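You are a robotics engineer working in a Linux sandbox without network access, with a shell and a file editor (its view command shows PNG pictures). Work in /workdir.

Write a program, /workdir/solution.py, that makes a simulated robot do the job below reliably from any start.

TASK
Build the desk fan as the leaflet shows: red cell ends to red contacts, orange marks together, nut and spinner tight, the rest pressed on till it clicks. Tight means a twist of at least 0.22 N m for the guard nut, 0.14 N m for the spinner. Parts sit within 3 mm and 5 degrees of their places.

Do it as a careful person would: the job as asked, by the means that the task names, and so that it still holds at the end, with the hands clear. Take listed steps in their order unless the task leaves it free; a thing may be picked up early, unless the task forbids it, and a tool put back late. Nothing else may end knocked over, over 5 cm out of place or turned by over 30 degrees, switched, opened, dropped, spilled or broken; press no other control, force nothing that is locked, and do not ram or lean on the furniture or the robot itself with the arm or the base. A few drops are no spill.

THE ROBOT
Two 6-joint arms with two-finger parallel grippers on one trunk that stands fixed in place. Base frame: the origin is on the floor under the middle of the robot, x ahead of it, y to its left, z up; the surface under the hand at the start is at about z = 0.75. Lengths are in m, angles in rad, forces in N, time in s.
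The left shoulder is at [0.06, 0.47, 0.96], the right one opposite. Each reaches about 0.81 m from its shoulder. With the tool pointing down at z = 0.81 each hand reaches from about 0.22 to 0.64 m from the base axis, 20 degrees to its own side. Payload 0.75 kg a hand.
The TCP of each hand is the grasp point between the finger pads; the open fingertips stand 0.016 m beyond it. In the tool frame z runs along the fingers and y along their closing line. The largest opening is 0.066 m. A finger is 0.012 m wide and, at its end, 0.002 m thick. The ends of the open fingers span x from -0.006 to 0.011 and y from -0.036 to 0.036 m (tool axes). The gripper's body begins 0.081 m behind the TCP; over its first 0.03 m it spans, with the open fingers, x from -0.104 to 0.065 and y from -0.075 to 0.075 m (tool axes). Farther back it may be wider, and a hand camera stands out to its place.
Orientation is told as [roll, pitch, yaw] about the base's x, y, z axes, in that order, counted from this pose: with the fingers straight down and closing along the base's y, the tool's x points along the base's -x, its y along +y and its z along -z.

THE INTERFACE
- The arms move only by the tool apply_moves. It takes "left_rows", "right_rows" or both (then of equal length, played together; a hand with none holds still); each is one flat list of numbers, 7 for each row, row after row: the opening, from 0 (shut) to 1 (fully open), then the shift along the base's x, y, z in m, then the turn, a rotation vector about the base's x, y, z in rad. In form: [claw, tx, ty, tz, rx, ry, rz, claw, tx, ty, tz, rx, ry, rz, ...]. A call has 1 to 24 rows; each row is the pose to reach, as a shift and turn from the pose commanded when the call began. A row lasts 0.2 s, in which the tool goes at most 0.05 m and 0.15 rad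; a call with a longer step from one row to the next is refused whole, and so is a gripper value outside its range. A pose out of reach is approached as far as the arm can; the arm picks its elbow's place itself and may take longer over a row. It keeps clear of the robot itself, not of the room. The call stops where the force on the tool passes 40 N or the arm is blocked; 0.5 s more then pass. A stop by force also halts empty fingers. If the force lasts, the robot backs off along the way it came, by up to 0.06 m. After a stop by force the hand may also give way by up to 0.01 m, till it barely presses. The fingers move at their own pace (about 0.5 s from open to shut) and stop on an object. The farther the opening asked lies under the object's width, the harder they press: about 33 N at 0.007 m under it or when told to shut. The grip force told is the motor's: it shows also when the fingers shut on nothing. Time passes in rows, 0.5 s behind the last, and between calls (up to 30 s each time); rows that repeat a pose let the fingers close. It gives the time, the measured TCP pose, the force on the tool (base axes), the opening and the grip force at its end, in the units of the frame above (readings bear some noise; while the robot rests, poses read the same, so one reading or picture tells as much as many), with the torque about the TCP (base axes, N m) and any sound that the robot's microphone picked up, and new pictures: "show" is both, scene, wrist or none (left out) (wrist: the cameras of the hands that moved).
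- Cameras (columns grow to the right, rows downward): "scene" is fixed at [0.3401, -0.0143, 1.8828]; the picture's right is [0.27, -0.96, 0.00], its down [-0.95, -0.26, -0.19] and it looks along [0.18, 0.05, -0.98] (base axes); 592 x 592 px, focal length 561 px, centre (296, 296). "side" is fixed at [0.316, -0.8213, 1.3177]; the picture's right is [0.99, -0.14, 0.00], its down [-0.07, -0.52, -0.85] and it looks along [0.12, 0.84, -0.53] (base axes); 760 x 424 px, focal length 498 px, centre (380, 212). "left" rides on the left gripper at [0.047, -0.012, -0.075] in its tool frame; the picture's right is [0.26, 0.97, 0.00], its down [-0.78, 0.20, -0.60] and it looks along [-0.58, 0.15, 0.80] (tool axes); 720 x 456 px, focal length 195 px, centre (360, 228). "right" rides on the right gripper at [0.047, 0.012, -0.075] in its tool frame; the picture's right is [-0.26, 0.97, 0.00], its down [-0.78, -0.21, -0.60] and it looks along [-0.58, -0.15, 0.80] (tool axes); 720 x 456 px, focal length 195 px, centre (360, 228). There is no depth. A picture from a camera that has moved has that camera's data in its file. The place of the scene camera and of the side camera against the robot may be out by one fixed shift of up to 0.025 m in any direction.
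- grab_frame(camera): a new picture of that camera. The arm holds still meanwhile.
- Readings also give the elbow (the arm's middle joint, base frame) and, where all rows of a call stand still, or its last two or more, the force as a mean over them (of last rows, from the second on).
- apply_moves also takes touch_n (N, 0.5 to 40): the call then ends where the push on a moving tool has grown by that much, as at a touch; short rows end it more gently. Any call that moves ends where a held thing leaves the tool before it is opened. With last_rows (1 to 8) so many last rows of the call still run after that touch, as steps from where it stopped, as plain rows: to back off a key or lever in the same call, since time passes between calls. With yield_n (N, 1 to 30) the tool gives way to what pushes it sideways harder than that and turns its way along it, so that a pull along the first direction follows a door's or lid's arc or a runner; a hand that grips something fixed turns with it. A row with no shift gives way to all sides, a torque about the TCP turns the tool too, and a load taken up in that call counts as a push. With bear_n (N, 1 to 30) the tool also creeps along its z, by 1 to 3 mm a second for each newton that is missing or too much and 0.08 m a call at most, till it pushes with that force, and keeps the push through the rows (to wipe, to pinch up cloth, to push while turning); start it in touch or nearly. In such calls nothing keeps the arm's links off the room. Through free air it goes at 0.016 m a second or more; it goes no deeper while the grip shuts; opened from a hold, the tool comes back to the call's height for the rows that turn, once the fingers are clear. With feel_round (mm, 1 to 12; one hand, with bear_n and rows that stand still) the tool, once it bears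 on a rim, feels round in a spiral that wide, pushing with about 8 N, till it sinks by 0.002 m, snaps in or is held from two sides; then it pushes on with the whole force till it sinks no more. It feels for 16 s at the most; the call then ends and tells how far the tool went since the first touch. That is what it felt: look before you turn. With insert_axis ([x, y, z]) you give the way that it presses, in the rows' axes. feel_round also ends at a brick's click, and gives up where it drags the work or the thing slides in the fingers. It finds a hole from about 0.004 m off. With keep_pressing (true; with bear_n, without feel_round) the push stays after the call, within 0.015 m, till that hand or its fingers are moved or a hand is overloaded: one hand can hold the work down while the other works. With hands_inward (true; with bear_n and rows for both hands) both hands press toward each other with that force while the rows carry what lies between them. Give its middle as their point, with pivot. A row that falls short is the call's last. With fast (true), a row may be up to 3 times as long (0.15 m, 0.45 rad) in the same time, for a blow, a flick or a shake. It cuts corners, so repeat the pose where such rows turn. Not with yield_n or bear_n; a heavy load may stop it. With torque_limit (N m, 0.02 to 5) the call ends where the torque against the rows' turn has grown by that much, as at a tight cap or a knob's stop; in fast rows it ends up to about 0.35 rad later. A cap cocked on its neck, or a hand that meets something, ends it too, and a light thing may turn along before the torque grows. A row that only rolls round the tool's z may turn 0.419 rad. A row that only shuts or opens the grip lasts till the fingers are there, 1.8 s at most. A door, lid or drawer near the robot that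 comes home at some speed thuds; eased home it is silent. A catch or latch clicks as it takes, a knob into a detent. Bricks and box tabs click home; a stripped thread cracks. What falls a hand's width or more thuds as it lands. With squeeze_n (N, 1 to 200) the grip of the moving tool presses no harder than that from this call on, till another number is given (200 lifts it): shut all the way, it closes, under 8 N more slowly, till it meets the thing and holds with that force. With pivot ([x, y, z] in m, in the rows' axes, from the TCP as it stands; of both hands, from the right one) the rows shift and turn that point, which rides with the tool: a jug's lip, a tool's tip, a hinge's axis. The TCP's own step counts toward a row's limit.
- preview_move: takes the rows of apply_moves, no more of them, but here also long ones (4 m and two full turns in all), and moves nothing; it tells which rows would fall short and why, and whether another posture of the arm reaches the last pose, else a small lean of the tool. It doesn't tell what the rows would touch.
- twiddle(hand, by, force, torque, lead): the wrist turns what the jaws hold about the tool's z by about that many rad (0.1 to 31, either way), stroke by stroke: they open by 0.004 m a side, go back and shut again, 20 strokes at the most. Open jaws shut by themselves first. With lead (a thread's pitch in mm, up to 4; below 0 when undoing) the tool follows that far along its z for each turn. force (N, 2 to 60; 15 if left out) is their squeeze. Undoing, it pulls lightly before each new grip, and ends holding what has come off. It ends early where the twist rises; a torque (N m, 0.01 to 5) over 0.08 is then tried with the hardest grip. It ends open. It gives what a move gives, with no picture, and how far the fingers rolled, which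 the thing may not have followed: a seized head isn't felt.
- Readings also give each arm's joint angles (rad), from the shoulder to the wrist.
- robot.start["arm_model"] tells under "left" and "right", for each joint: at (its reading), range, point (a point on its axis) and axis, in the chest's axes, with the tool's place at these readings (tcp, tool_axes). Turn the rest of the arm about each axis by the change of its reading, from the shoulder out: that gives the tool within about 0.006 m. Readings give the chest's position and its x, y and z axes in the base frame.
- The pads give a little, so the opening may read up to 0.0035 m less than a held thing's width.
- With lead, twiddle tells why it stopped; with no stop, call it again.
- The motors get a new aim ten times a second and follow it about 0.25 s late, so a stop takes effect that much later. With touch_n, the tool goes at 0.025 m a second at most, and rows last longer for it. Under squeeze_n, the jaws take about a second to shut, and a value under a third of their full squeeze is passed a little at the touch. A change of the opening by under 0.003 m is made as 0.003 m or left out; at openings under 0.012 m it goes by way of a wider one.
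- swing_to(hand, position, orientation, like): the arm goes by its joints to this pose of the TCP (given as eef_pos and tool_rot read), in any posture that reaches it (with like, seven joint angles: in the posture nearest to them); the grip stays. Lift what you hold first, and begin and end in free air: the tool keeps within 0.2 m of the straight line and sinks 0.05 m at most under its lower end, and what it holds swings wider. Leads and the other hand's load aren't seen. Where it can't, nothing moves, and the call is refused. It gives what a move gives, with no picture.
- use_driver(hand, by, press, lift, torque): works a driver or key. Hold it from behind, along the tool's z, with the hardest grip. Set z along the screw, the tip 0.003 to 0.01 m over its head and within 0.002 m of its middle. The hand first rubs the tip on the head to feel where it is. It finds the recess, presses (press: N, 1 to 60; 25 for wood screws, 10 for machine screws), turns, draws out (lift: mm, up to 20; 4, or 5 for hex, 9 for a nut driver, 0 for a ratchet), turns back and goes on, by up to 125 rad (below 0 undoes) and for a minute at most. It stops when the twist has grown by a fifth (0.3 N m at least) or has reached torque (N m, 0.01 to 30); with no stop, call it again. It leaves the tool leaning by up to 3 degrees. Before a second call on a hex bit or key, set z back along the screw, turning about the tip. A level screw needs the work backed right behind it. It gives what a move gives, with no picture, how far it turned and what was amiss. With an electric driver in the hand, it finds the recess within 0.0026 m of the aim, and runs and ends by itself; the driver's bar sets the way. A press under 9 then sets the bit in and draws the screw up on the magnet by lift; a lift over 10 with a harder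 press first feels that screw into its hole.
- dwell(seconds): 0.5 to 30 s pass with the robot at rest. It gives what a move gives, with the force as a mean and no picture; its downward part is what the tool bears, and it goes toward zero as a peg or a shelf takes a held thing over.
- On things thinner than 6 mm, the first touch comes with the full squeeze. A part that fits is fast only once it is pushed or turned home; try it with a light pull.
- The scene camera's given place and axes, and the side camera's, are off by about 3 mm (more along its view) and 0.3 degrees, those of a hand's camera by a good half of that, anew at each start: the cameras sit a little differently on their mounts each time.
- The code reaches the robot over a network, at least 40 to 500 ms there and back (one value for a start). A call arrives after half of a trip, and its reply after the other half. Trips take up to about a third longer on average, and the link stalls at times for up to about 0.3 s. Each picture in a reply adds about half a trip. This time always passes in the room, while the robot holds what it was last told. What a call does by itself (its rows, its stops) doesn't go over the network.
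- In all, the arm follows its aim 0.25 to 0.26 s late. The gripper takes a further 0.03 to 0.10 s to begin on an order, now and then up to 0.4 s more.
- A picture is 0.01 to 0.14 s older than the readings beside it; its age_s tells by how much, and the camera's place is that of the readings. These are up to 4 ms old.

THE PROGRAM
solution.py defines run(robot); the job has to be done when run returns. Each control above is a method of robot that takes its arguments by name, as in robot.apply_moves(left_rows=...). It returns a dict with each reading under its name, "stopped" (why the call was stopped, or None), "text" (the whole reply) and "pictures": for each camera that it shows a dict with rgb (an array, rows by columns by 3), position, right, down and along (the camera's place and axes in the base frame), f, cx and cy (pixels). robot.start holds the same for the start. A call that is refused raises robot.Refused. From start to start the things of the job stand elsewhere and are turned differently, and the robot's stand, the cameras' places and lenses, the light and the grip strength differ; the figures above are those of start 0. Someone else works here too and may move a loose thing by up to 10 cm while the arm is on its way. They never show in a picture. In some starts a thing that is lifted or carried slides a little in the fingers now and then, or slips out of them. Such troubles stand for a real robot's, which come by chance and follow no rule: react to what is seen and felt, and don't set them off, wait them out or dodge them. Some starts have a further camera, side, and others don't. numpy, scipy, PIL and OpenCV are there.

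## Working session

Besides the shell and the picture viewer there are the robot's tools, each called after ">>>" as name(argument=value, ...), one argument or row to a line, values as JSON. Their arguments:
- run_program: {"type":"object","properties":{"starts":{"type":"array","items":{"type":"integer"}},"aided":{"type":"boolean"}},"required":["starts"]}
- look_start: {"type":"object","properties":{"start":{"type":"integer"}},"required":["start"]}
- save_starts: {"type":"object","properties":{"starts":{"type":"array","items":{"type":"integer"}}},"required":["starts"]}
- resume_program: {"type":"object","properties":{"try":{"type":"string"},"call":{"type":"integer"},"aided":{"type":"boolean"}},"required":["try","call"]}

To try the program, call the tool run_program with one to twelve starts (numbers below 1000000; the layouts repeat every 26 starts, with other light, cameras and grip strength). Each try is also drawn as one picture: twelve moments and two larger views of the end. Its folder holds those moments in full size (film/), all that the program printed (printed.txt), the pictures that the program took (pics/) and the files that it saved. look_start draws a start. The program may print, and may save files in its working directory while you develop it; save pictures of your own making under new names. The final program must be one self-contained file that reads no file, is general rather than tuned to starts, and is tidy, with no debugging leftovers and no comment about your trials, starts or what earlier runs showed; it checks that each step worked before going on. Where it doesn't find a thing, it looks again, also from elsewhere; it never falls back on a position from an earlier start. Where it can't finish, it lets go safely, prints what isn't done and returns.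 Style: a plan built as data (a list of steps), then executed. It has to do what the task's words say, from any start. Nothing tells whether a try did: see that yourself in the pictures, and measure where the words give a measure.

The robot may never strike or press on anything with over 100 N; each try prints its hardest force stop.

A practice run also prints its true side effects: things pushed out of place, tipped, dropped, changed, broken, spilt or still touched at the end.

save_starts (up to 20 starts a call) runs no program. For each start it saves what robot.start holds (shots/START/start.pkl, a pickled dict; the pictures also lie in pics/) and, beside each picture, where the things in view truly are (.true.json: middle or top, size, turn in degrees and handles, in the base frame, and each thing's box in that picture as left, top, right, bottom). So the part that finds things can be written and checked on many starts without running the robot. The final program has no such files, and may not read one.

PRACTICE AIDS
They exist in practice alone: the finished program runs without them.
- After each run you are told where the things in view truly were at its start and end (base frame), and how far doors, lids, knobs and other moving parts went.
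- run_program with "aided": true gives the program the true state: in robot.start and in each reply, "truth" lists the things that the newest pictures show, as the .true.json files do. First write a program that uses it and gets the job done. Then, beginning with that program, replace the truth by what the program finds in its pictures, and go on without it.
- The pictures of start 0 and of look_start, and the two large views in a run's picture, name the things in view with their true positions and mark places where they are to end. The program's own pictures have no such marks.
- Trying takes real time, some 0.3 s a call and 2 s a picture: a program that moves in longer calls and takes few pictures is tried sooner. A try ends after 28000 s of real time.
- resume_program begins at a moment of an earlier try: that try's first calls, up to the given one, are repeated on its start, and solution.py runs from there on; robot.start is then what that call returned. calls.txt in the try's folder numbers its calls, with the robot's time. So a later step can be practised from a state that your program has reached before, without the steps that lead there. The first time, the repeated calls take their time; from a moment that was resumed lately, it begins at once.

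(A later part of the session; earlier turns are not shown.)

```bash
cd /workdir && ls . src dev && wc -l src/*.py dev/*.py && cat src/a_head.py src/b_shapes.py
```

```text
.:
dev
pics
runs
shots
solution.py
src
start0

dev:
L
M
S
build.py
e1.py
e2.py
e3.py
e4.py
e5.py
e6.py
g0.py
kin.py
lib.py
poses.pkl
rz.py
sh1.py
t1.py
t10.py
t11.py
t12.py
t13.py
t14.py
t15.py
t16.py
t2.py
t3.py
t4.py
t5.py
t6.py
t7.py
t8.py
t9.py
truth.py
v.py
views.pkl
x0.py
z0.py

src:
a_head.py
b_shapes.py
c_view.py
d_belief.py
e_arm.py
g_bench.py
h_skills.py
   106 src/a_head.py
   149 src/b_shapes.py
   139 src/c_view.py
   121 src/d_belief.py
   204 src/e_arm.py
   124 src/g_bench.py
    55 src/h_skills.py
     6 dev/build.py
    32 dev/e1.py
    35 dev/e2.py
    33 dev/e3.py
    81 dev/e4.py
     6 dev/e5.py
     7 dev/e6.py
   156 dev/g0.py
    30 dev/kin.py
   910 dev/lib.py
    30 dev/rz.py
    11 dev/sh1.py
    11 dev/t1.py
    27 dev/t10.py
    15 dev/t11.py
    19 dev/t12.py
    11 dev/t13.py
    21 dev/t14.py
    21 dev/t15.py
    13 dev/t16.py
    11 dev/t2.py
    68 dev/t3.py
    14 dev/t4.py
    56 dev/t5.py
    27 dev/t6.py
    19 dev/t7.py
    16 dev/t8.py
     9 dev/t9.py
     9 dev/truth.py
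    21 dev/v.py
    65 dev/x0.py
    89 dev/z0.py
  2777 total
"""Builds the desk fan of the leaflet with two arms.

The parts are found in the scene camera's picture. From then on one Kalman
filter keeps the poses of the parts and the errors of arms and cameras, fed by
the edges of the parts in every picture. PLAN, at the end, lists the steps.
"""
from dataclasses import dataclass

import cv2
import numpy as np
from scipy.spatial.transform import Rotation

MM = 1e-3
DEG = np.pi / 180
TABLE = 0.75
UP = np.array([0.0, 0.0, 1.0])
FULL_OPENING = 66 * MM
FINGERTIP = 16 * MM


class Trouble(Exception):
    """A step did not go as planned."""


# ---------------------------------------------------------------- geometry

def pose(shift=(0, 0, 0), turn=(0, 0, 0)):
    """A 4 x 4 pose from a shift and a rotation vector or matrix."""
    turn = np.asarray(turn, float)
    result = np.eye(4)
    result[:3, :3] = turn if turn.ndim == 2 else cv2.Rodrigues(turn)[0]
    result[:3, 3] = shift
    return result


def about_x(angle):
    return pose(turn=(angle, 0, 0))


def about_y(angle):
    return pose(turn=(0, angle, 0))


def about_z(angle):
    return pose(turn=(0, 0, angle))


def along_z(length):
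    return pose((0, 0, length))


def raised(frame, height):
    return along_z(height) @ frame


def inverse(frame):
    return pose(-frame[:3, :3].T @ frame[:3, 3], frame[:3, :3].T)


def moved(frame, points):
    return np.asarray(points) @ frame[:3, :3].T + frame[:3, 3]


def difference(start, end):
    """Shift and rotation vector from one pose to another, in base axes."""
    turn = Rotation.from_matrix(end[:3, :3] @ start[:3, :3].T).as_rotvec()
    return np.r_[end[:3, 3] - start[:3, 3], turn]


def adjoint(frame):
    """Maps a small motion in a frame's own axes to a twist in its parent's."""
    result = np.zeros((6, 6))
    result[:3, :3] = result[3:, 3:] = frame[:3, :3]
    result[:3, 3:] = np.cross(frame[:3, 3], frame[:3, :3].T).T
    return result


def spread(shift_mm, turn_deg):
    """Six standard deviations, each half given as one number or as three."""
    return np.r_[np.ones(3) * shift_mm * MM, np.ones(3) * turn_deg * DEG]


def length(vectors):
    return np.linalg.norm(vectors, axis=-1)


def heading(vector):
    return np.arctan2(vector[1], vector[0])


def wrapped(angle):
    return (angle + np.pi) % (2 * np.pi) - np.pi


def angle_between(first, second):
    return np.arctan2(length(np.cross(first, second)), np.dot(first, second))


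def circle(radius, z, count, x=0.0, y=0.0):
    angle = np.linspace(0, 2 * np.pi, count, endpoint=False)
    return np.c_[x + radius * np.cos(angle), y + radius * np.sin(angle), np.full(count, z)]


def ramp(value, low, high):
    """0 at `low`, 1 at `high`, a straight line between."""
    return np.clip((value - low) / (high - low), 0, 1)
# ---------------------------------------------------------------- shapes of the parts

class Shape:
    """A part as a solid of revolution about z. Measures are given in mm.

    profile: corners (r, z) of its section; rings: circles (r, z) that show as
    edges; walls: cylinders (r, from z, to z) whose outlines show; lines: further
    edges, as polylines; lumps: balls (x, y, z, r) that stand out of the section.
    """

    MARGIN = 60

    def __init__(self, profile, rings, walls=(), lines=(), lumps=()):
        self.profile = np.array(profile, float) * MM
        self.rings = np.reshape(rings, (-1, 2)) * MM
        self.walls = np.reshape(walls, (-1, 3)) * MM
        self.bars = np.reshape([pair for line in lines for pair in zip(line, line[1:])], (-1, 2, 3)) * MM
        self.lumps = np.reshape(lumps, (-1, 4)) * MM
        self.radius, self.top = self.profile.max(0)
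        self.foot = self.profile[:, 1].min()
        self.extent = length(self.profile).max()
        corners = np.round((self.profile - [0, self.foot]) / MM).astype(np.int32) + [0, self.MARGIN]
        air = np.ones(tuple(corners.max(0)[::-1] + self.MARGIN), np.uint8)
        cv2.fillPoly(air, [corners], 0)
        self.gaps = cv2.distanceTransform(air, cv2.DIST_L2, 5) * MM
        self.cloud = np.vstack([circle(r, z, 8 + int(r / (3 * MM))) for r, z in self.profile])

    def gap(self, points):
        """How far points are from the part, up to MARGIN."""
        row = np.clip((points[..., 2] - self.foot) / MM + self.MARGIN + 0.5, 0, self.gaps.shape[0] - 1)
        column = np.minimum(np.hypot(points[..., 0], points[..., 1]) / MM + 0.5, self.gaps.shape[1] - 1)
        gap = self.gaps[row.astype(int), column.astype(int)]
        for lump in self.lumps:
            gap = np.minimum(gap, length(points - lump[:3]) - lump[3])
        return gap

    def hides(self, points, eye):
        """Which of the points lie behind the part as seen from the eye."""
        distance = length(eye - points)[:, None]
        ray = (eye - points) / distance
        (r0, z0), (r1, z1) = self.profile.T, np.roll(self.profile, -1, 0).T
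        rise = np.where(abs(z1 - z0) < 1e-6, 1e-6, z1 - z0)
        slope = (r1 - r0) / rise
        radius, growth = r0 + slope * (points[:, 2:] - z0), slope * ray[:, 2:]
        a = (ray[:, :2] ** 2).sum(1, keepdims=True) - growth ** 2
        b = (points[:, :2] * ray[:, :2]).sum(1, keepdims=True) - radius * growth
        c = (points[:, :2] ** 2).sum(1, keepdims=True) - radius ** 2
        square = b * b - a * c
        hidden = np.zeros(len(points), bool)
        for sign in (-1, 1):
            way = (sign * np.sqrt(np.maximum(square, 0)) - b) / (a + 1e-18)
            share = (points[:, 2:] + way * ray[:, 2:] - z0) / rise
            hidden |= ((square > 0) & (way > 0.4 * MM) & (way < distance) & (share >= 0) & (share <= 1)).any(1)
        return hidden

    def edges(self, eye, pitch):
        """Points about `pitch` apart on the edges that the eye sees, and the edges' directions."""
        points, directions = [], []
        for r, z in self.rings:
            points.append(circle(r, z, int(np.clip(2 * np.pi * r / pitch, 12, 120))))
            directions.append(np.cross(UP, points[-1]))
        aside = length(eye[:2])
        for r, low, high in self.walls:
            if aside < 1.1 * r:
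                continue
            count = int(max(1, (high - low) / pitch * aside / length(eye - low * UP)))
            heights = low + (high - low) * (np.arange(count) + 0.5) / count
            for angle in heading(eye) + np.array([-1, 1]) * np.arccos(r / aside):
                points.append(np.outer(heights, UP) + [r * np.cos(angle), r * np.sin(angle), 0])
                directions.append(np.tile(UP, (count, 1)))
        for start, end in self.bars:
            count = int(max(1, length(end - start) / pitch))
            points.append(start + np.outer((np.arange(count) + 0.5) / count, end - start))
            directions.append(np.tile(end - start, (count, 1)))
        points, directions = np.vstack(points), np.vstack(directions)
        seen = ~self.hides(points, eye)
        return points[seen], directions[seen]


def rectangle(x0, x1, y0, y1, z):
    return [(x0, y0, z), (x1, y0, z), (x1, y1, z), (x0, y1, z), (x0, y0, z)]


def hoop(radius, z, x, y):
    return circle(radius, z, 16, x, y)[[*range(16), 0]]


BLADE = np.array([(20.7, -7.3, 4.1), (36.1, -13.8, 3.2), (47.8, -16.4, 2.6), (56, -13.8, 2.9), (62.7, -6.1, 4),
                  (65.9, 9.3, 6.6), (60.9, 26.9, 10.1), (52.4, 35.4, 12.8), (46, 34.5, 14.1), (34.8, 18.8, 13.7),
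                  (26, 11.1, 13)])

BASE = Shape(
    [(0, 0), (68, 0), (70, 2), (70, 26), (68, 26), (67, 25), (67, 5), (16, 5), (16, 24), (13, 24), (12, 23),
     (12, 5), (0, 5)],
    rings=[(70, 26), (67, 25), (67, 5), (16, 5), (16, 24), (12, 23), (70, 2)],
    walls=[(70, 2, 26), (16, 5, 24)],
    lines=[rectangle(23.5, 58.5, -17.3, 17.3, 7), hoop(11, 17, -42, 0)],
    lumps=[(x, y, 16, 6) for x in (-35, 35) for y in (-43, 43)])
CELL = Shape(
    [(0, -32.5), (9, -32.5), (9, 32.5), (0, 32.5)],
    rings=[(9, -32.5), (9, 32.5)], walls=[(9, -32.5, 32.5)])
LID = Shape(
    [(14, 0), (66, 0), (66, 6), (70, 6), (70, 10), (21, 10), (21, 26), (15.5, 26), (14, 24.4)],
    rings=[(70, 10), (70, 6), (14, 24.4), (21, 26), (21, 10)],
    lines=[[(-7, -69, 10.5), (-7, -60, 10.5), (7, -60, 10.5), (7, -69, 10.5)]],
    lumps=[(46, 0, 16, 4)])
WHEEL = Shape(
    [(0, 0), (10.8, 0), (10.8, 18), (0, 18)],
    rings=[(10.8, 0), (10.8, 18)], walls=[(10.8, 0, 18)])
COLUMN = Shape(
    [(0, 0), (10.5, 0), (12, 1.8), (12, 21), (14.2, 21), (14.2, 73), (13, 74), (9, 74), (9, 84.6), (7.5, 86), (0, 86)],
    rings=[(14.2, 73), (9, 84.6), (12, 1.8), (9, 74), (14.2, 21), (14.2, 60), (14.2, 56.4)],
    walls=[(12, 2, 20), (14.2, 21, 73), (9, 74, 84)])
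POD = Shape(
    [(0, 0), (22, 0), (27, 8), (27, 44), (12, 44), (12, 61), (10, 63.5), (4, 63.5), (4, 99), (2, 101), (0, 101)],
    rings=[(22, 0), (27, 44), (12, 44), (27, 8), (12, 61), (4, 99)],
    walls=[(27, 8, 44), (12, 44, 61), (4, 64, 99)])
GUARD = Shape(
    [(12.2, 0), (58, 0), (75, 22), (75, 44), (73, 44), (72, 43), (72, 22), (57, 3), (12.2, 3)],
    rings=[(75, 44), (72, 43), (72, 22), (75, 22), (12.2, 3), (28, 3)], walls=[(75, 22, 44)])
NUT = Shape(
    [(12.2, 0), (19.5, 0), (19.5, 16), (12.2, 16)],
    rings=[(12.2, 0), (19.5, 0), (19.5, 16), (12.2, 16)], walls=[(19.5, 0, 16)])
PROPELLER = Shape(
    [(4, 0), (66, 1), (66, 2), (18, 2), (18, 23), (4, 23)],
    rings=[(18, 23), (4, 23)],
    lines=[moved(about_z(72 * DEG * k), BLADE) for k in range(5)])
SPINNER = Shape(
    [(0, 0), (13.7, 0), (13.7, 12.6), (12, 16), (0, 16)],
    rings=[(13.7, 0), (13.7, 12.6), (12, 16)], walls=[(13.7, 0, 12.6)])
DOME = Shape(
    [(69, 0), (70, 0), (71.5, 2), (71.5, 6.5), (75, 6.5), (75, 14.2), (69, 14.2), (22, 30), (22, 42), (13, 42),
     (12, 41), (12, 34.5), (0, 34.5), (0, 28), (22, 28), (69, 12)],
    rings=[(75, 6.5), (75, 14.2), (69, 14.2), (22, 42), (12, 41), (12, 34.5), (71.5, 2), (22, 30)],
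    walls=[(75, 6.5, 14.2)])
CAP = Shape(
    [(0, 0), (10.5, 0), (12, 1.5), (12, 7.5), (17, 7.5), (17, 15.3), (14, 18), (0, 18)],
    rings=[(12, 1.5), (17, 7.5), (17, 15.3), (14, 18)], walls=[(17, 7.5, 15.3)])

# One finger in the tool frame, with y counted from the face of its pad: the edges that
# locate a hand's camera, and the convex pieces that cover the finger in its pictures.
FINGER_EDGES = np.array([[(5.61, 0.14, 16.4), (-1.14, -0.01, 16.0)], [(-2.46, 0.23, 14.63), (-24.12, 6.17, -46.61)],
                         [(7.87, 2.6, 16.17), (15.84, 18.16, -21.94)], [(10.61, 6.26, -43.9), (17.89, 7.17, -51.58)],
                         [(13.3, 7.81, -55.52), (4.39, 7.48, -55.66)]]) * MM
FINGER_PIECES = [np.array(piece) * MM for piece in (
    [(7, 0, 17), (7.5, 2.6, 17), (-2.7, 0, 17), (-2.7, 2.6, 17), (-29.5, 7.5, -52), (17, 20, -27), (18.3, 8, -58)],
    [(15, 19, -20), (18.8, 6.5, -39), (25, 8, -50), (24, 30, -42), (27, 32, -52), (18.3, 9, -60), (22, 32, -62)],
    [(-29.5, 7.5, -52), (18.3, 8, -58), (20, 32, -62), (18, 12, -78), (-30, 12, -80), (18, 34, -78)])]
RAIL = np.array([(x, y, z) for x in (-40, 22) for y in (-80, 80) for z in (-74, -84)]) * MM
```

```bash
cd /workdir && cat src/c_view.py src/d_belief.py
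```

```text
# ---------------------------------------------------------------- pictures

class View:
    """One picture, and the camera (a Body) that took it."""

    def __init__(self, picture, camera):
        self.camera = camera
        self.focal = picture["f"]
        self.centre = np.array([picture["cx"], picture["cy"]]) - 0.5
        self.image = cv2.GaussianBlur(np.asarray(picture["rgb"], np.float32), (0, 0), 0.6)
        self.open = np.zeros(self.image.shape[:2], np.float32)
        self.open[4:-4, 4:-4] = 1
        self.fields = {}

    @staticmethod
    def told_pose(picture):
        """Where the robot says that the camera is."""
        left, _, right = np.linalg.svd(np.array([picture["right"], picture["down"], picture["along"]]).T)
        return pose(picture["position"], left @ right)

    def eye(self):
        return self.camera.pose()[:3, 3]

    def project(self, points):
        local = moved(inverse(self.camera.pose()), points)
        return local[..., :2] / np.maximum(local[..., 2:], 2 * MM) * self.focal + self.centre

    def on_level(self, pixels, z):
        """The points at height z that the pixels show."""
        frame = self.camera.pose()
        rays = np.insert((pixels - self.centre) / self.focal, 2, 1, axis=-1) @ frame[:3, :3].T
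        return frame[:3, 3] + rays * (z - frame[2, 3]) / rays[..., 2:]

    def flow(self, points):
        """How the points' pixels move with a twist of the points: n x 2 x 6."""
        frame = self.camera.pose()
        local = moved(inverse(frame), points)
        depth = np.maximum(local[:, 2], 2 * MM)[:, None, None]
        shift = self.focal / depth * (frame[:3, :2].T - local[:, :2, None] / depth * frame[:3, 2])
        return np.concatenate([shift, np.cross(points[:, None], shift)], axis=2)

    def cover(self, points):
        """Leaves out what lies behind the convex hull of the points."""
        hull = cv2.convexHull(np.round(self.project(points)).astype(np.int32))
        cv2.fillConvexPoly(self.open, hull, 0)
        cv2.polylines(self.open, [hull], True, 0, 7)

    @staticmethod
    def sample(image, pixels):
        grid = np.asarray(pixels, np.float32).reshape(len(pixels), -1, 2)
        values = cv2.remap(image, grid, None, cv2.INTER_LINEAR, borderMode=cv2.BORDER_REPLICATE)
        return values.reshape(np.shape(pixels)[:-1] + image.shape[2:])

    def shows(self, pixels):
        return self.sample(self.open, pixels) > 0.9

    def field(self, blur):
        """The picture's edges as vectors at twice their angle, of about equal length for all clear edges."""
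        if not self.fields:
            across, down = (cv2.Sobel(self.image, cv2.CV_32F, *order) / 8 for order in ((1, 0), (0, 1)))
            xx, yy, xy = (across ** 2).sum(2), (down ** 2).sum(2), (across * down).sum(2)
            self.fields[0] = np.dstack([xx - yy, 2 * xy]) * (self.open / (xx + yy + 60))[..., None]
        if blur not in self.fields:
            self.fields[blur] = cv2.GaussianBlur(self.fields[0], (0, 0), blur)
        return self.fields[blur]

    def edginess(self, pixels, normals, blur):
        """How well edges with these normals fit the picture at these pixels, each from -1 to 1."""
        values = self.sample(self.field(blur), pixels)
        x, y = normals[..., 0], normals[..., 1]
        return values[..., 0] * np.float32(x * x - y * y) + values[..., 1] * np.float32(2 * x * y)

    def nearest_edges(self, pixels, normals, reach):
        """For each pixel, the way along its normal to the likeliest edge, and that edge's weight."""
        steps = np.arange(-reach - 1, reach + 1.01, 0.5)
        line = pixels[:, None] + normals[:, None] * steps[:, None]
        beside = (normals[:, ::-1] * [1, -1])[:, None]
        colours = sum(self.sample(self.image, line + k * beside) for k in (-1, 0, 1)) / 3
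        slope = length(colours[:, 2:] - colours[:, :-2])
        before, at, after, steps = slope[:, :-2], slope[:, 1:-1], slope[:, 2:], steps[2:-2]
        merit = (at > before) * (at >= after) * at / (at + 15) * np.exp(-(steps / reach) ** 2)
        best = np.arange(len(pixels)), merit.argmax(1)
        before, at, after = before[best], at[best], after[best]
        way = steps[best[1]] + 0.25 * np.clip((before - after) / (before - 2 * at + after - 1e-6), -1, 1)
        return way, (merit[best] > 0) * at ** 2 / (at ** 2 + 64) / (1 + (way / (0.4 * reach)) ** 2)


class Outline:
    """The edges of one part that a view should show."""

    def __init__(self, view, part, others):
        self.view, self.part = view, part
        frame, eye = part.pose(), view.eye()
        pitch = 2.5 * length(eye - frame[:3, 3]) / view.focal
        points, directions = part.shape.edges(moved(inverse(frame), eye), pitch)
        placed = moved(frame, points)
        seen = (abs(view.project(placed) - view.centre) < view.centre + 10).all(1)
        seen[seen] = ~hidden_by(others, placed[seen], eye)
        self.points, self.directions = points[seen], directions[seen]

    def project(self):
        """The edge points' pixels, normals and flow."""
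        frame = self.part.pose()
        points = moved(frame, self.points)
        flow = self.view.flow(points)
        along = np.einsum("nij,nj->ni", flow[:, :, :3], self.directions @ frame[:3, :3].T)
        return self.view.project(points), along[:, ::-1] * [1, -1] / (length(along)[:, None] + 1e-12), flow

    def match(self, reach):
        """Normal equations for the twist that takes the part onto the picture's edges."""
        pixels, normals, flow = self.project()
        way, weight = self.view.nearest_edges(pixels, normals, reach)
        weight = weight * self.view.shows(pixels)
        rows = np.einsum("ni,nij->nj", normals, flow)
        matrix, vector = rows.T * weight @ rows, rows.T * weight @ way
        doubt = adjoint(self.part.pose()) * spread(0.2, 0.2 * MM / self.part.shape.extent / DEG)
        damping = np.eye(6) + matrix @ doubt @ doubt.T
        return np.linalg.solve(damping, matrix), np.linalg.solve(damping, vector)

    def agreement(self):
        """How well the picture bears the outline out, about 0 to 1; None if too little of it is in view."""
        pixels, normals, _ = self.project()
        shown = self.view.shows(pixels)
        if shown.sum() < 12:
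            return None
        return float(self.view.edginess(pixels[shown], normals[shown], 0).mean())


def hidden_by(parts, points, eye):
    """Which of the points lie behind one of the parts."""
    hidden = np.zeros(len(points), bool)
    rays = (points - eye) / length(points - eye)[:, None]
    for part in parts:
        frame = part.pose()
        near = ~hidden & (length(np.cross(rays, frame[:3, 3] - eye)) < part.shape.extent)
        if near.any():
            back = inverse(frame)
            hidden[near] = part.shape.hides(moved(back, points[near]), moved(back, eye))
    return hidden
# ---------------------------------------------------------------- what is believed about the room

class Belief:
    """A Kalman filter over the poses of a tree of bodies, six numbers for each."""

    def __init__(self):
        self.bodies = []
        self.covariance = np.zeros((0, 0))
        self.random = np.random.default_rng(0)

    def add(self, body, doubt):
        self.bodies.append(body)
        self.covariance = np.pad(self.covariance, (0, 6))
        self.covariance[-6:, -6:] = np.diag(doubt ** 2)
        return slice(len(self.covariance) - 6, len(self.covariance))

    def nudge(self, change):
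        for body in self.bodies:
            body.nudge(change[body.slot])

    def search(self, outlines):
        """The likely change of state that lays the outlines best on the picture, found by random trial."""
        view = outlines[0].view
        pixels, normals, flows = zip(*(outline.project() for outline in outlines))
        values, vectors = np.linalg.eigh(self.covariance)
        root = vectors * np.sqrt(np.maximum(values, 0))
        camera = view.camera.jacobian()
        flow = np.vstack([f @ ((o.part.jacobian() - camera) @ root) for o, f in zip(outlines, flows)])
        some = self.random.permutation(len(flow))[:500]
        pixels, normals, flow = np.vstack(pixels)[some], np.vstack(normals)[some], flow[some].reshape(-1, len(root))
        axes = np.linalg.eigh(flow.T @ flow)[1][:, -6:]
        flow = np.float32(flow @ axes)
        sizes = np.sqrt(2 * (flow ** 2).mean(0)) + 1e-6
        if sizes.max() < 0.7:
            return np.zeros(len(root))
        trials = 1.3 * self.random.normal(size=(4000 if sizes.max() > 4 else 1000, 6))
        for blur in [b for b in (5, 3.5, 2.5) if b < sizes.max()] + [1.8, 1.3, 1, 1]:
            fit = view.edginess(np.float32(pixels) + (np.float32(trials) @ flow.T).reshape(len(trials), -1, 2),
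                                normals, blur).mean(1)
            best = trials[np.argsort((trials ** 2).sum(1) * 0.002 / blur - fit)[:40]]
            trials = np.repeat(best, 20, 0)
            trials[1:] += self.random.normal(size=trials[1:].shape) * np.minimum(0.5 * blur / sizes, 0.5)
        return root @ axes @ best[0]

    def absorb(self, outlines, least=0.25):
        """Corrects the state by the picture. Outlines that agree less than `least` have no say."""
        outlines = [outline for outline in outlines if len(outline.points) >= 12]
        if not outlines:
            return
        change = self.search(outlines)
        self.nudge(change)
        size = len(change)
        for reach in (3, 2.5, 2, 1.5, 1.5):
            if reach == 2:
                outlines = [outline for outline in outlines if (outline.agreement() or 0) > least]
            matrix, vector = np.zeros((size, size)), np.zeros(size)
            for outline in outlines:
                jacobian = outline.part.jacobian() - outline.view.camera.jacobian()
                own_matrix, own_vector = outline.match(reach)
                matrix += jacobian.T @ own_matrix @ jacobian
                vector += jacobian.T @ own_vector
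            covariance = np.linalg.solve(np.eye(size) + self.covariance @ matrix, self.covariance)
            step = covariance @ (vector + matrix @ change) - change
            self.nudge(step)
            change += step
        self.covariance = (covariance + covariance.T) / 2


class Body:
    """A frame whose pose in its parent (None: the room) is only known so well."""

    def __init__(self, belief, parent, local, doubt):
        self.belief, self.parent, self.local = belief, parent, local
        self.slot = belief.add(self, doubt)

    def pose(self):
        return self.parent.pose() @ self.local if self.parent else self.local

    def place(self):
        return self.pose()[:3, 3]

    def nudge(self, change):
        self.local = self.local @ pose(change[:3], change[3:])

    def own_jacobian(self):
        return adjoint(self.pose())

    def jacobian(self):
        """The body's twist in the room for each number of the state."""
        result = self.parent.jacobian() if self.parent else np.zeros((6, len(self.belief.covariance)))
        result[:, self.slot] = self.own_jacobian()
        return result

    def loosen(self, frame, doubt):
        """Allows for an unseen motion with these standard deviations in the axes of `frame`."""
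        root = adjoint(inverse(self.pose()) @ frame) * doubt
        self.belief.covariance[self.slot, self.slot] += root @ root.T

    def scale_doubt(self, factor):
        self.belief.covariance[self.slot] *= factor
        self.belief.covariance[:, self.slot] *= factor

    def put(self, parent, local):
        """Sets the body exactly here, whatever was believed before."""
        self.parent, self.local = parent, local
        self.scale_doubt(0)

    def attach(self, parent):
        """Makes the body ride with another from where it is now."""
        frame = self.pose()
        mapping = np.eye(len(self.belief.covariance))
        mapping[self.slot] = adjoint(inverse(frame)) @ (self.jacobian() - (parent.jacobian() if parent else 0))
        self.belief.covariance = mapping @ self.belief.covariance @ mapping.T
        self.parent, self.local = parent, inverse(parent.pose()) @ frame if parent else frame


class Part(Body):
    def __init__(self, belief, name, shape):
        super().__init__(belief, None, pose(), spread(0, 0))
        self.name, self.shape = name, shape
        self.known = False
```

```bash
cd /workdir && cat src/e_arm.py
```

```text
# ---------------------------------------------------------------- the arms

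LINKS = (0.0, 0.3059, 0.3, 0.0, 0.0, 0.2)
AXES = np.eye(3)[[2, 1, 1, 2, 1, 2]]
JOINTS_FROM = np.array([-2.9, -1.5, 0.2, -1.4, 0.2, -2.9])
JOINTS_TO = np.array([2.9, 1.39, 2.8, 1.4, 2.15, 2.9])


def chain(angles):
    """The frames at the end of each link, counted from the shoulder."""
    frames = [np.eye(4)]
    for axis, angle, link in zip(AXES, angles, LINKS):
        step = pose(turn=axis * angle)
        step[:3, 3] = step[:3, 2] * link
        frames.append(frames[-1] @ step)
    return frames


def joint_angles(tool):
    """The angles that give this pose of the tool, counted from the shoulder, or come nearest to it."""
    upper, fore = LINKS[1:3]
    wrist = tool[:3, 3] - LINKS[5] * tool[:3, 2]
    elbow = np.arccos(np.clip((wrist @ wrist - upper ** 2 - fore ** 2) / (2 * upper * fore), -1, 1))
    lift = np.arctan2(length(wrist[:2]), wrist[2]) - np.arctan2(fore * np.sin(elbow), upper + fore * np.cos(elbow))
    hand = about_y(-lift - elbow) @ about_z(-heading(wrist)) @ tool
    return np.array([heading(wrist), lift, elbow, heading(hand[:2, 2]), np.arccos(np.clip(hand[2, 2], -1, 1)),
                     np.arctan2(hand[2, 1], -hand[2, 0])])


def levers_of(angles):
    """How far the elbow, the wrist and the tool stand out from the joint before each."""
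    return np.take(LINKS, [1, 2, 5]) * np.sin(np.cumsum(angles[[1, 2, 4]]))


def sag_of(angles):
    """How far each joint hangs beyond its command under the arm's weight."""
    upper, fore, hand = levers_of(angles)
    return np.array([0, 2.6 * (upper + fore) + 0.5 * hand - 0.15, 0.42 + 0.6 * hand, 0, 1.6 * hand, 0]) * DEG


def play_of(angles):
    """How far each joint's command has to lead to overcome its friction."""
    return np.array([0.14, 0.28 + 1.17 * levers_of(angles)[:2].sum(), 0.42, 0.2, 0.28, 0.15]) * DEG


def give_of(angles):
    """How far each joint's command has to lead for the tool to press straight down with 1 N."""
    upper, fore, hand = levers_of(angles)
    return np.array([0, 0.3 * (upper + fore + hand), 0.27 * (fore + hand), 0, 1.5 * hand, 0]) * DEG


class Joints(Body):
    """The links of an arm. Its six unknown numbers are the errors of the joints' readings."""

    def __init__(self, belief, parent):
        super().__init__(belief, parent, pose(), np.array([0.7, 0.7, 0.7, 2, 2, 2]) * DEG)
        self.angles, self.errors = np.zeros(6), np.zeros(6)

    def nudge(self, change):
        self.errors = self.errors + change
        self.local = chain(self.angles + self.errors)[-1]

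    def own_jacobian(self):
        frames = self.parent.pose() @ np.array(chain(self.angles + self.errors)[:-1])
        axes = np.einsum("nij,nj->ni", frames[:, :3, :3], AXES)
        return np.c_[np.cross(frames[:, :3, 3], axes), axes].T


class Arm:
    """One arm. Poses given to it and taken from it are true poses in the room, as far as they are known."""

    SLACK = spread(0.4, 0.15)

    def __init__(self, robot, belief, hand):
        self.robot, self.hand = robot, hand
        self.side = 1 if hand == "left" else -1
        self.shoulder = np.add(robot.start["arm_model"][hand]["point"][1], robot.start["chest position"])
        self.stand = Body(belief, None, pose(self.shoulder), spread(8, 0.4))
        self.joints = Joints(belief, self.stand)
        self.tool = Body(belief, self.joints, pose(), self.SLACK)
        self.opening = FULL_OPENING
        self.load = None
        self.note(robot.start)
        self.mount = inverse(self.tool.pose()) @ View.told_pose(robot.start["pictures"][hand])
        self.camera = Body(belief, self.tool, self.mount, spread(2.2, 0.2))
        self.last_look = self.tool.pose()
        self.command = self.joints.angles - sag_of(self.joints.angles)
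        self.trim = np.zeros(6)

    def note(self, reply):
        self.reply = reply
        self.width = reply[self.hand + "_gripper_width"]
        turn = Rotation.from_euler("xyz", reply[self.hand + "_tool_rot"]).as_matrix()
        self.note_pose(pose(reply[self.hand + "_eef_pos"], turn) @ about_y(np.pi))

    def note_pose(self, told):
        self.joints.angles = joint_angles(pose(-self.shoulder) @ told)
        self.joints.nudge(0)

    def angles_for(self, goal):
        """What the joints read when the tool is truly at the goal."""
        return joint_angles(inverse(self.stand.pose()) @ goal @ inverse(self.tool.local)) - self.joints.errors

    def reaches(self, goal, margin=0.0):
        angles = self.angles_for(goal)
        return bool(((angles > JOINTS_FROM + margin) & (angles < JOINTS_TO - margin / 2)).all())

    def rest_command(self, angles):
        """The command under which the joints rest at these angles."""
        return angles - sag_of(angles) + self.trim

    def swing(self, command):
        """Gives the command as an absolute pose, which is more exact than rows are."""
        frame = pose(self.shoulder) @ chain(command)[-1] @ about_y(np.pi)
        self.note(self.robot.swing_to(hand=self.hand, position=frame[:3, 3].tolist(),
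                                      orientation=Rotation.from_matrix(frame[:3, :3]).as_euler("xyz").tolist(),
                                      like=np.insert(command, 2, 0).tolist()))
        self.command = self.joints.angles if self.reply["stopped"] else command
        return self.reply

    def send(self, commands, **options):
        """Plays one row for each set of joint commands, with the present opening."""
        for first in range(0, len(commands), 24):
            start, batch = chain(self.command)[-1], commands[first:first + 24]
            rows = [(self.opening / FULL_OPENING, *difference(start, chain(command)[-1])) for command in batch]
            self.note(self.robot.apply_moves(**{self.hand + "_rows": np.ravel(rows).round(7).tolist()}, **options))
            if self.reply["stopped"]:
                self.command = self.joints.angles
                break
            self.command = batch[-1]
        return self.reply

    def steer(self, waypoints, **options):
        """Moves through these joint angles, with each joint's command leading by its play."""
        angles, commands = self.joints.angles, [self.command]
        lead = self.command - self.rest_command(angles)
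        for wanted in waypoints:
            play = play_of(wanted)
            lead = np.clip(np.clip(lead, -play, play) + 5 * (wanted - angles), -play, play)
            angles, start, end = wanted, commands[-1], self.rest_command(wanted) + lead
            step = difference(chain(start)[-1], chain(end)[-1])
            bending = abs(end[2] - start[2]) / (0.11 * max(min(end[2], start[2]), 0.15))
            count = 1 + int(max(length(step[:3]) / 0.045, length(step[3:]) / 0.14, bending))
            commands += list(np.linspace(start, end, count + 1)[1:])
        return self.send(commands[1:], **options)

    def follow(self, goals, **options):
        return self.steer([self.angles_for(goal) for goal in goals], **options)

    def settle(self, goal):
        """Comes down on the goal with every joint sliding the way that it will go on, so that no play is left."""
        wanted = self.angles_for(goal)
        onward = self.angles_for(raised(goal, -5 * MM)) - wanted
        way = np.where(onward < 0, -1, 1)
        stride = way * np.maximum(abs(onward), np.array([0.2, 0.7, 0.6, 0.4, 0.5, 0.3]) * DEG)
        lead = way * play_of(wanted)
        self.swing(self.rest_command(wanted - 2 * stride) + lead * [0, 1, 0, 0, 0, 0])
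        self.swing(self.rest_command(wanted - stride) + lead)
        self.trim = np.clip(self.trim + 0.8 * (wanted - stride - self.joints.angles), -DEG, DEG)
        return self.swing(self.rest_command(wanted) + lead)

    def sink(self, depth):
        """Goes on straight down."""
        return self.swing(joint_angles(raised(chain(self.command)[-1], -depth)))

    def press(self, goal, force):
        """Aims at the goal and beyond it, so as to press straight down with the force."""
        wanted = self.angles_for(goal)
        end = self.rest_command(wanted) + (force + 3) * give_of(wanted)
        return self.send([*np.linspace(self.command, end, 6)[1:], end])

    def relax(self):
        """Takes all push off the tool where it stands."""
        return self.send(np.linspace(self.command, self.rest_command(self.joints.angles), 4)[1:])

    def set_opening(self, opening, **options):
        self.opening = min(opening, FULL_OPENING)
        return self.send([self.command], **options)

    def view(self):
        """A picture of the hand's camera, with the gripper left out."""
        picture = self.robot.grab_frame(camera=self.hand)["pictures"][self.hand]
        self.note_pose(View.told_pose(picture) @ inverse(self.mount))
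        view = View(picture, self.camera)
        step = difference(self.last_look, self.tool.pose())
        kept = 0.95 * np.exp(-length(step[:3]) / 0.15 - length(step[3:]))
        self.tool.nudge((kept - 1) * difference(pose(), self.tool.local))
        self.tool.scale_doubt(kept)
        self.last_look = self.tool.pose()
        self.tool.loosen(self.last_look, self.SLACK * np.sqrt(1 - kept ** 2))
        view.cover(moved(self.last_look, RAIL))
        for side in (-1, 1):
            for piece in FINGER_PIECES:
                view.cover(moved(self.last_look, (piece + [0, self.width / 2, 0]) * [1, side, 1]))
        return view


class Fingers:
    """The open fingers of an arm, in the guise of a part: their edges tell how its camera sits."""

    def __init__(self, arm):
        edges = [(FINGER_EDGES + [0, arm.width / 2, 0]) * [1, side, 1] for side in (-1, 1)]
        self.shape = Shape([(0, -200), (1, -200), (0, -201)], rings=[], lines=np.vstack(edges) / MM)
        self.pose, self.jacobian = arm.tool.pose, arm.tool.jacobian
```

```bash
cd /workdir && cat src/g_bench.py src/h_skills.py
```

```text
# ---------------------------------------------------------------- looking and moving about the bench

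def box_points(xs, ys, zs, pitch):
    """Points on the faces of a box whose ranges are given in mm."""
    grid = np.stack(np.meshgrid(*(np.linspace(a, b, 2 + int((b - a) / pitch)) for a, b in (xs, ys, zs))), -1)
    grid = grid.reshape(-1, 3)
    return grid[((grid == grid.min(0)) | (grid == grid.max(0))).any(1)] * MM


FINGER_CLOUD = np.array([(x, y, 16 - back) for back in (0, 5, 10, 17, 25, 35, 45, 57, 70, 85)
                         for x in (-3 - 0.36 * back, 2 - 0.08 * back, 7.5 + 0.22 * back)
                         for y in (0.09 * back, 2.5 + 0.41 * back)]) * MM
HAND_CLOUD = np.vstack([box_points((-60, 35), (-78, 78), (-125, -73), 15),
                        box_points((-130, 68), (-40, 40), (-125, -73), 15),
                        box_points((-45, 45), (-45, 45), (-240, -150), 30)])


def gripper_cloud(opening):
    finger = FINGER_CLOUD + [0, opening / 2, 0]
    return np.vstack([finger, finger * [1, -1, 1], HAND_CLOUD])


def polar(arm, frame):
    """A pose of the tool as heading and distance from the shoulder, height, tilt outward, lean and roll."""
    away = frame[:2, 3] - arm.shoulder[:2]
    turn = about_y(np.pi) @ about_z(-heading(away)) @ frame
    pitch, lean, roll = Rotation.from_matrix(turn[:3, :3]).as_euler("YXZ")
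    return np.array([heading(away), length(away), frame[2, 3], -pitch, lean, roll])


def from_polar(arm, direction, distance, z, tilt=0.0, lean=0.0, roll=0.0):
    return (pose((*arm.shoulder[:2], z), direction * UP) @ pose((distance, 0, 0), (0, np.pi - tilt, 0))
            @ about_x(lean) @ about_z(roll))


def straight(start, end, pitch):
    """Poses from behind `start` up to `end`."""
    step = difference(start, end)
    count = 1 + int(max(length(step[:3]) / pitch, length(step[3:]) / 0.12))
    return [pose(start[:3, 3] + share * step[:3], share * step[3:]) @ pose(turn=start[:3, :3])
            for share in np.arange(1, count + 1) / count]


class Bench:
    """The arms, the parts and what is in the way."""

    def __init__(self, robot, shapes):
        self.robot = robot
        self.belief = Belief()
        self.arms = [Arm(robot, self.belief, hand) for hand in ("left", "right")]
        self.parts = {name: Part(self.belief, name, shape) for name, shape in shapes.items()}
        for arm in self.arms:
            self.belief.absorb([Outline(View(robot.start["pictures"][arm.hand], arm.camera), Fingers(arm), [])])

    def known(self, but=()):
        return [part for part in self.parts.values() if part.known and part not in but]

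    def outline(self, view, part):
        return Outline(view, part, self.known(but=[part]))

    def look(self, arm, *unsure):
        """Takes a picture with a hand's camera and corrects first the arm by it, then each unsure part."""
        view = arm.view()
        self.belief.absorb([self.outline(view, part) for part in self.known(but=unsure)])
        for part in unsure:
            self.belief.absorb([self.outline(view, part)])
        return view

    def room(self, cloud, frames, but=()):
        """For each pose, how far the cloud keeps from everything except the table and the parts in `but`."""
        frames = np.asarray(frames)
        points = cloud @ frames[:, :3, :3].transpose(0, 2, 1) + frames[:, None, :3, 3]
        gaps = np.full(len(frames), Shape.MARGIN * MM)
        low, high = points.min(1), points.max(1)
        for part in self.known(but):
            frame = part.pose()
            near = length(np.clip(frame[:3, 3], low, high) - frame[:3, 3]) < part.shape.extent + 0.03
            if near.any():
                gaps[near] = np.minimum(gaps[near], part.shape.gap(moved(inverse(frame), points[near])).min(1))
        return gaps

    def route(self, arm, goal):
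        """Poses that lead up, across and down to the goal, no higher than needed."""
        start, end = polar(arm, arm.tool.pose()), polar(arm, goal)
        cloud, carried = gripper_cloud(arm.width), []
        if arm.load:
            carried = [part for part in self.known() if arm.load in (part, part.parent)]
            cloud = np.vstack([cloud, moved(arm.load.local, arm.load.shape.cloud)])

        def leg(first, last):
            change = abs(last - first) / [0.06, 0.035, 0.03, 0.1, 0.1, 0.11]
            frames = []
            for values in np.linspace(first, last, 2 + int(length(change))):
                wrist_height = values[2] + LINKS[5] * np.cos(values[3]) - arm.shoulder[2]
                values[1] = min(values[1], np.sqrt(0.603 ** 2 - wrist_height ** 2) + LINKS[5] * np.sin(values[3]))
                frames.append(from_polar(arm, *values))
            return frames

        for height in max(start[2], end[2]) + np.arange(0, 0.32, 0.02):
            first, last = (np.r_[values[:2], height, values[3:]] for values in (start, end))
            across = leg(first, last)
            lowest = min(moved(frame, cloud)[:, 2].min() for frame in across)
            if min(self.room(cloud, across, carried).min(), lowest - TABLE) > 18 * MM:
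                return leg(start, first)[1:] + across + leg(last, end)[:-1] + [goal]
        raise Trouble(f"the {arm.hand} arm finds no free way")

    def travel(self, arm, goal):
        """Goes to the goal by a free way. One stop is put down to the friction of a stretched arm."""
        for _ in range(2):
            near = length((goal - arm.tool.pose())[:2, 3]) < 8 * MM and length(difference(arm.tool.pose(), goal)[3:]) < 0.15
            *way, _ = [arm.tool.pose(), goal] if near else self.route(arm, goal)
            arm.trim = np.zeros(6)
            if not arm.follow(way + straight(way[-1], goal, 12 * MM) + [goal, goal])["stopped"]:
                return
        raise Trouble(f"the {arm.hand} arm was stopped on its way")

    def park(self, arm):
        goal = from_polar(arm, -arm.side * 88 * DEG, 0.24, 1.05)
        if length(goal[:3, 3] - arm.tool.place()) > 0.05:
            self.travel(arm, goal)

    def glide(self, arm, goal, pitch=10 * MM):
        """Goes straight to the goal."""
        return arm.follow(straight(arm.tool.pose(), goal, pitch))
# ---------------------------------------------------------------- taking and putting

@dataclass(frozen=True)
class Grip:
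    """Where the fingertips go on a part, in mm: their height, the width between them, how far off its axis."""
    height: float
    width: float
    aside: float = 0.0


GRIPS = {BASE: Grip(9, 3, 68.5), CELL: Grip(-4.5, 18), LID: Grip(13, 42), WHEEL: Grip(4, 21.6),
         COLUMN: Grip(46, 28.4), POD: Grip(22, 54), GUARD: Grip(26, 3, 73.5), NUT: Grip(4, 39),
         PROPELLER: Grip(15, 36), SPINNER: Grip(3.5, 27.4), DOME: Grip(32.5, 44), CAP: Grip(8.5, 34)}


def level_frame(part):
    """The part's frame; for a cell, one with x along it and z upward."""
    frame = part.pose()
    if part.shape is not CELL:
        return frame
    axis = frame[:3, 2]
    return pose(frame[:3, 3], heading(axis) * UP) @ about_y(-np.arcsin(axis[2]))


def strain(arm, tool):
    """How awkward a pose is for the arm."""
    angles = arm.angles_for(tool)
    return 0.1 * angles[5] ** 2 + 2 * ramp(abs(angles[5]), 2, 3) + 4 * ramp(angles[2], 0.9, 0.2) ** 2


def grasps(bench, arm, part):
    """The poses in which the arm can take the part, as (cost, pose, opening), the best first."""
    grip, frame = GRIPS[part.shape], level_frame(part)
    if part.shape is CELL:
        choices = [(a, tilt, lean) for a in (0, 180) for tilt in range(-40, 41, 10) for lean in range(-24, 25, 8)]
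    else:
        choices = [(a, tilt, 0) for a in range(0, 360, 15) for tilt in (0, 8, 16, 24, 32, 40, 50, 60, 70)]
    found = []
    for angle, tilt, lean in np.array(choices) * DEG:
        for aside in {grip.aside, -grip.aside}:
            height = grip.height + 4 * np.sin(abs(tilt)) + 10 * np.sin(abs(lean))
            tool = (frame @ about_z(angle) @ pose(np.array([0, aside, height]) * MM) @ about_x(lean)
                    @ about_y(np.pi - tilt) @ along_z(-FINGERTIP + 8 * MM * np.sin(abs(tilt))))
            if arm.reaches(tool, 0.03) and arm.reaches(raised(tool, 0.03)):
                found.append((4 * abs(tilt) + 6 * abs(lean) + strain(arm, tool), tool))
    found = sorted(found, key=lambda item: item[0])[:40]
    result = []
    for cost, tool in found:
        opening = min((grip.width + 14) * MM, FULL_OPENING)
        cloud = gripper_cloud(opening)
        room = bench.room(cloud, [raised(tool, h) for h in (0, 0.015, 0.04)], but=[part]).min()
        own = part.shape.gap(moved(inverse(part.pose()) @ tool, cloud)).min()
        if room > 1 * MM and moved(tool, HAND_CLOUD)[:, 2].min() > TABLE + 8 * MM:
            result.append((cost + 3 * ramp(room, 12 * MM, 0) ** 2 + ramp(own, 3 * MM, 0), tool, opening))
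    return sorted(result, key=lambda item: item[0])
```

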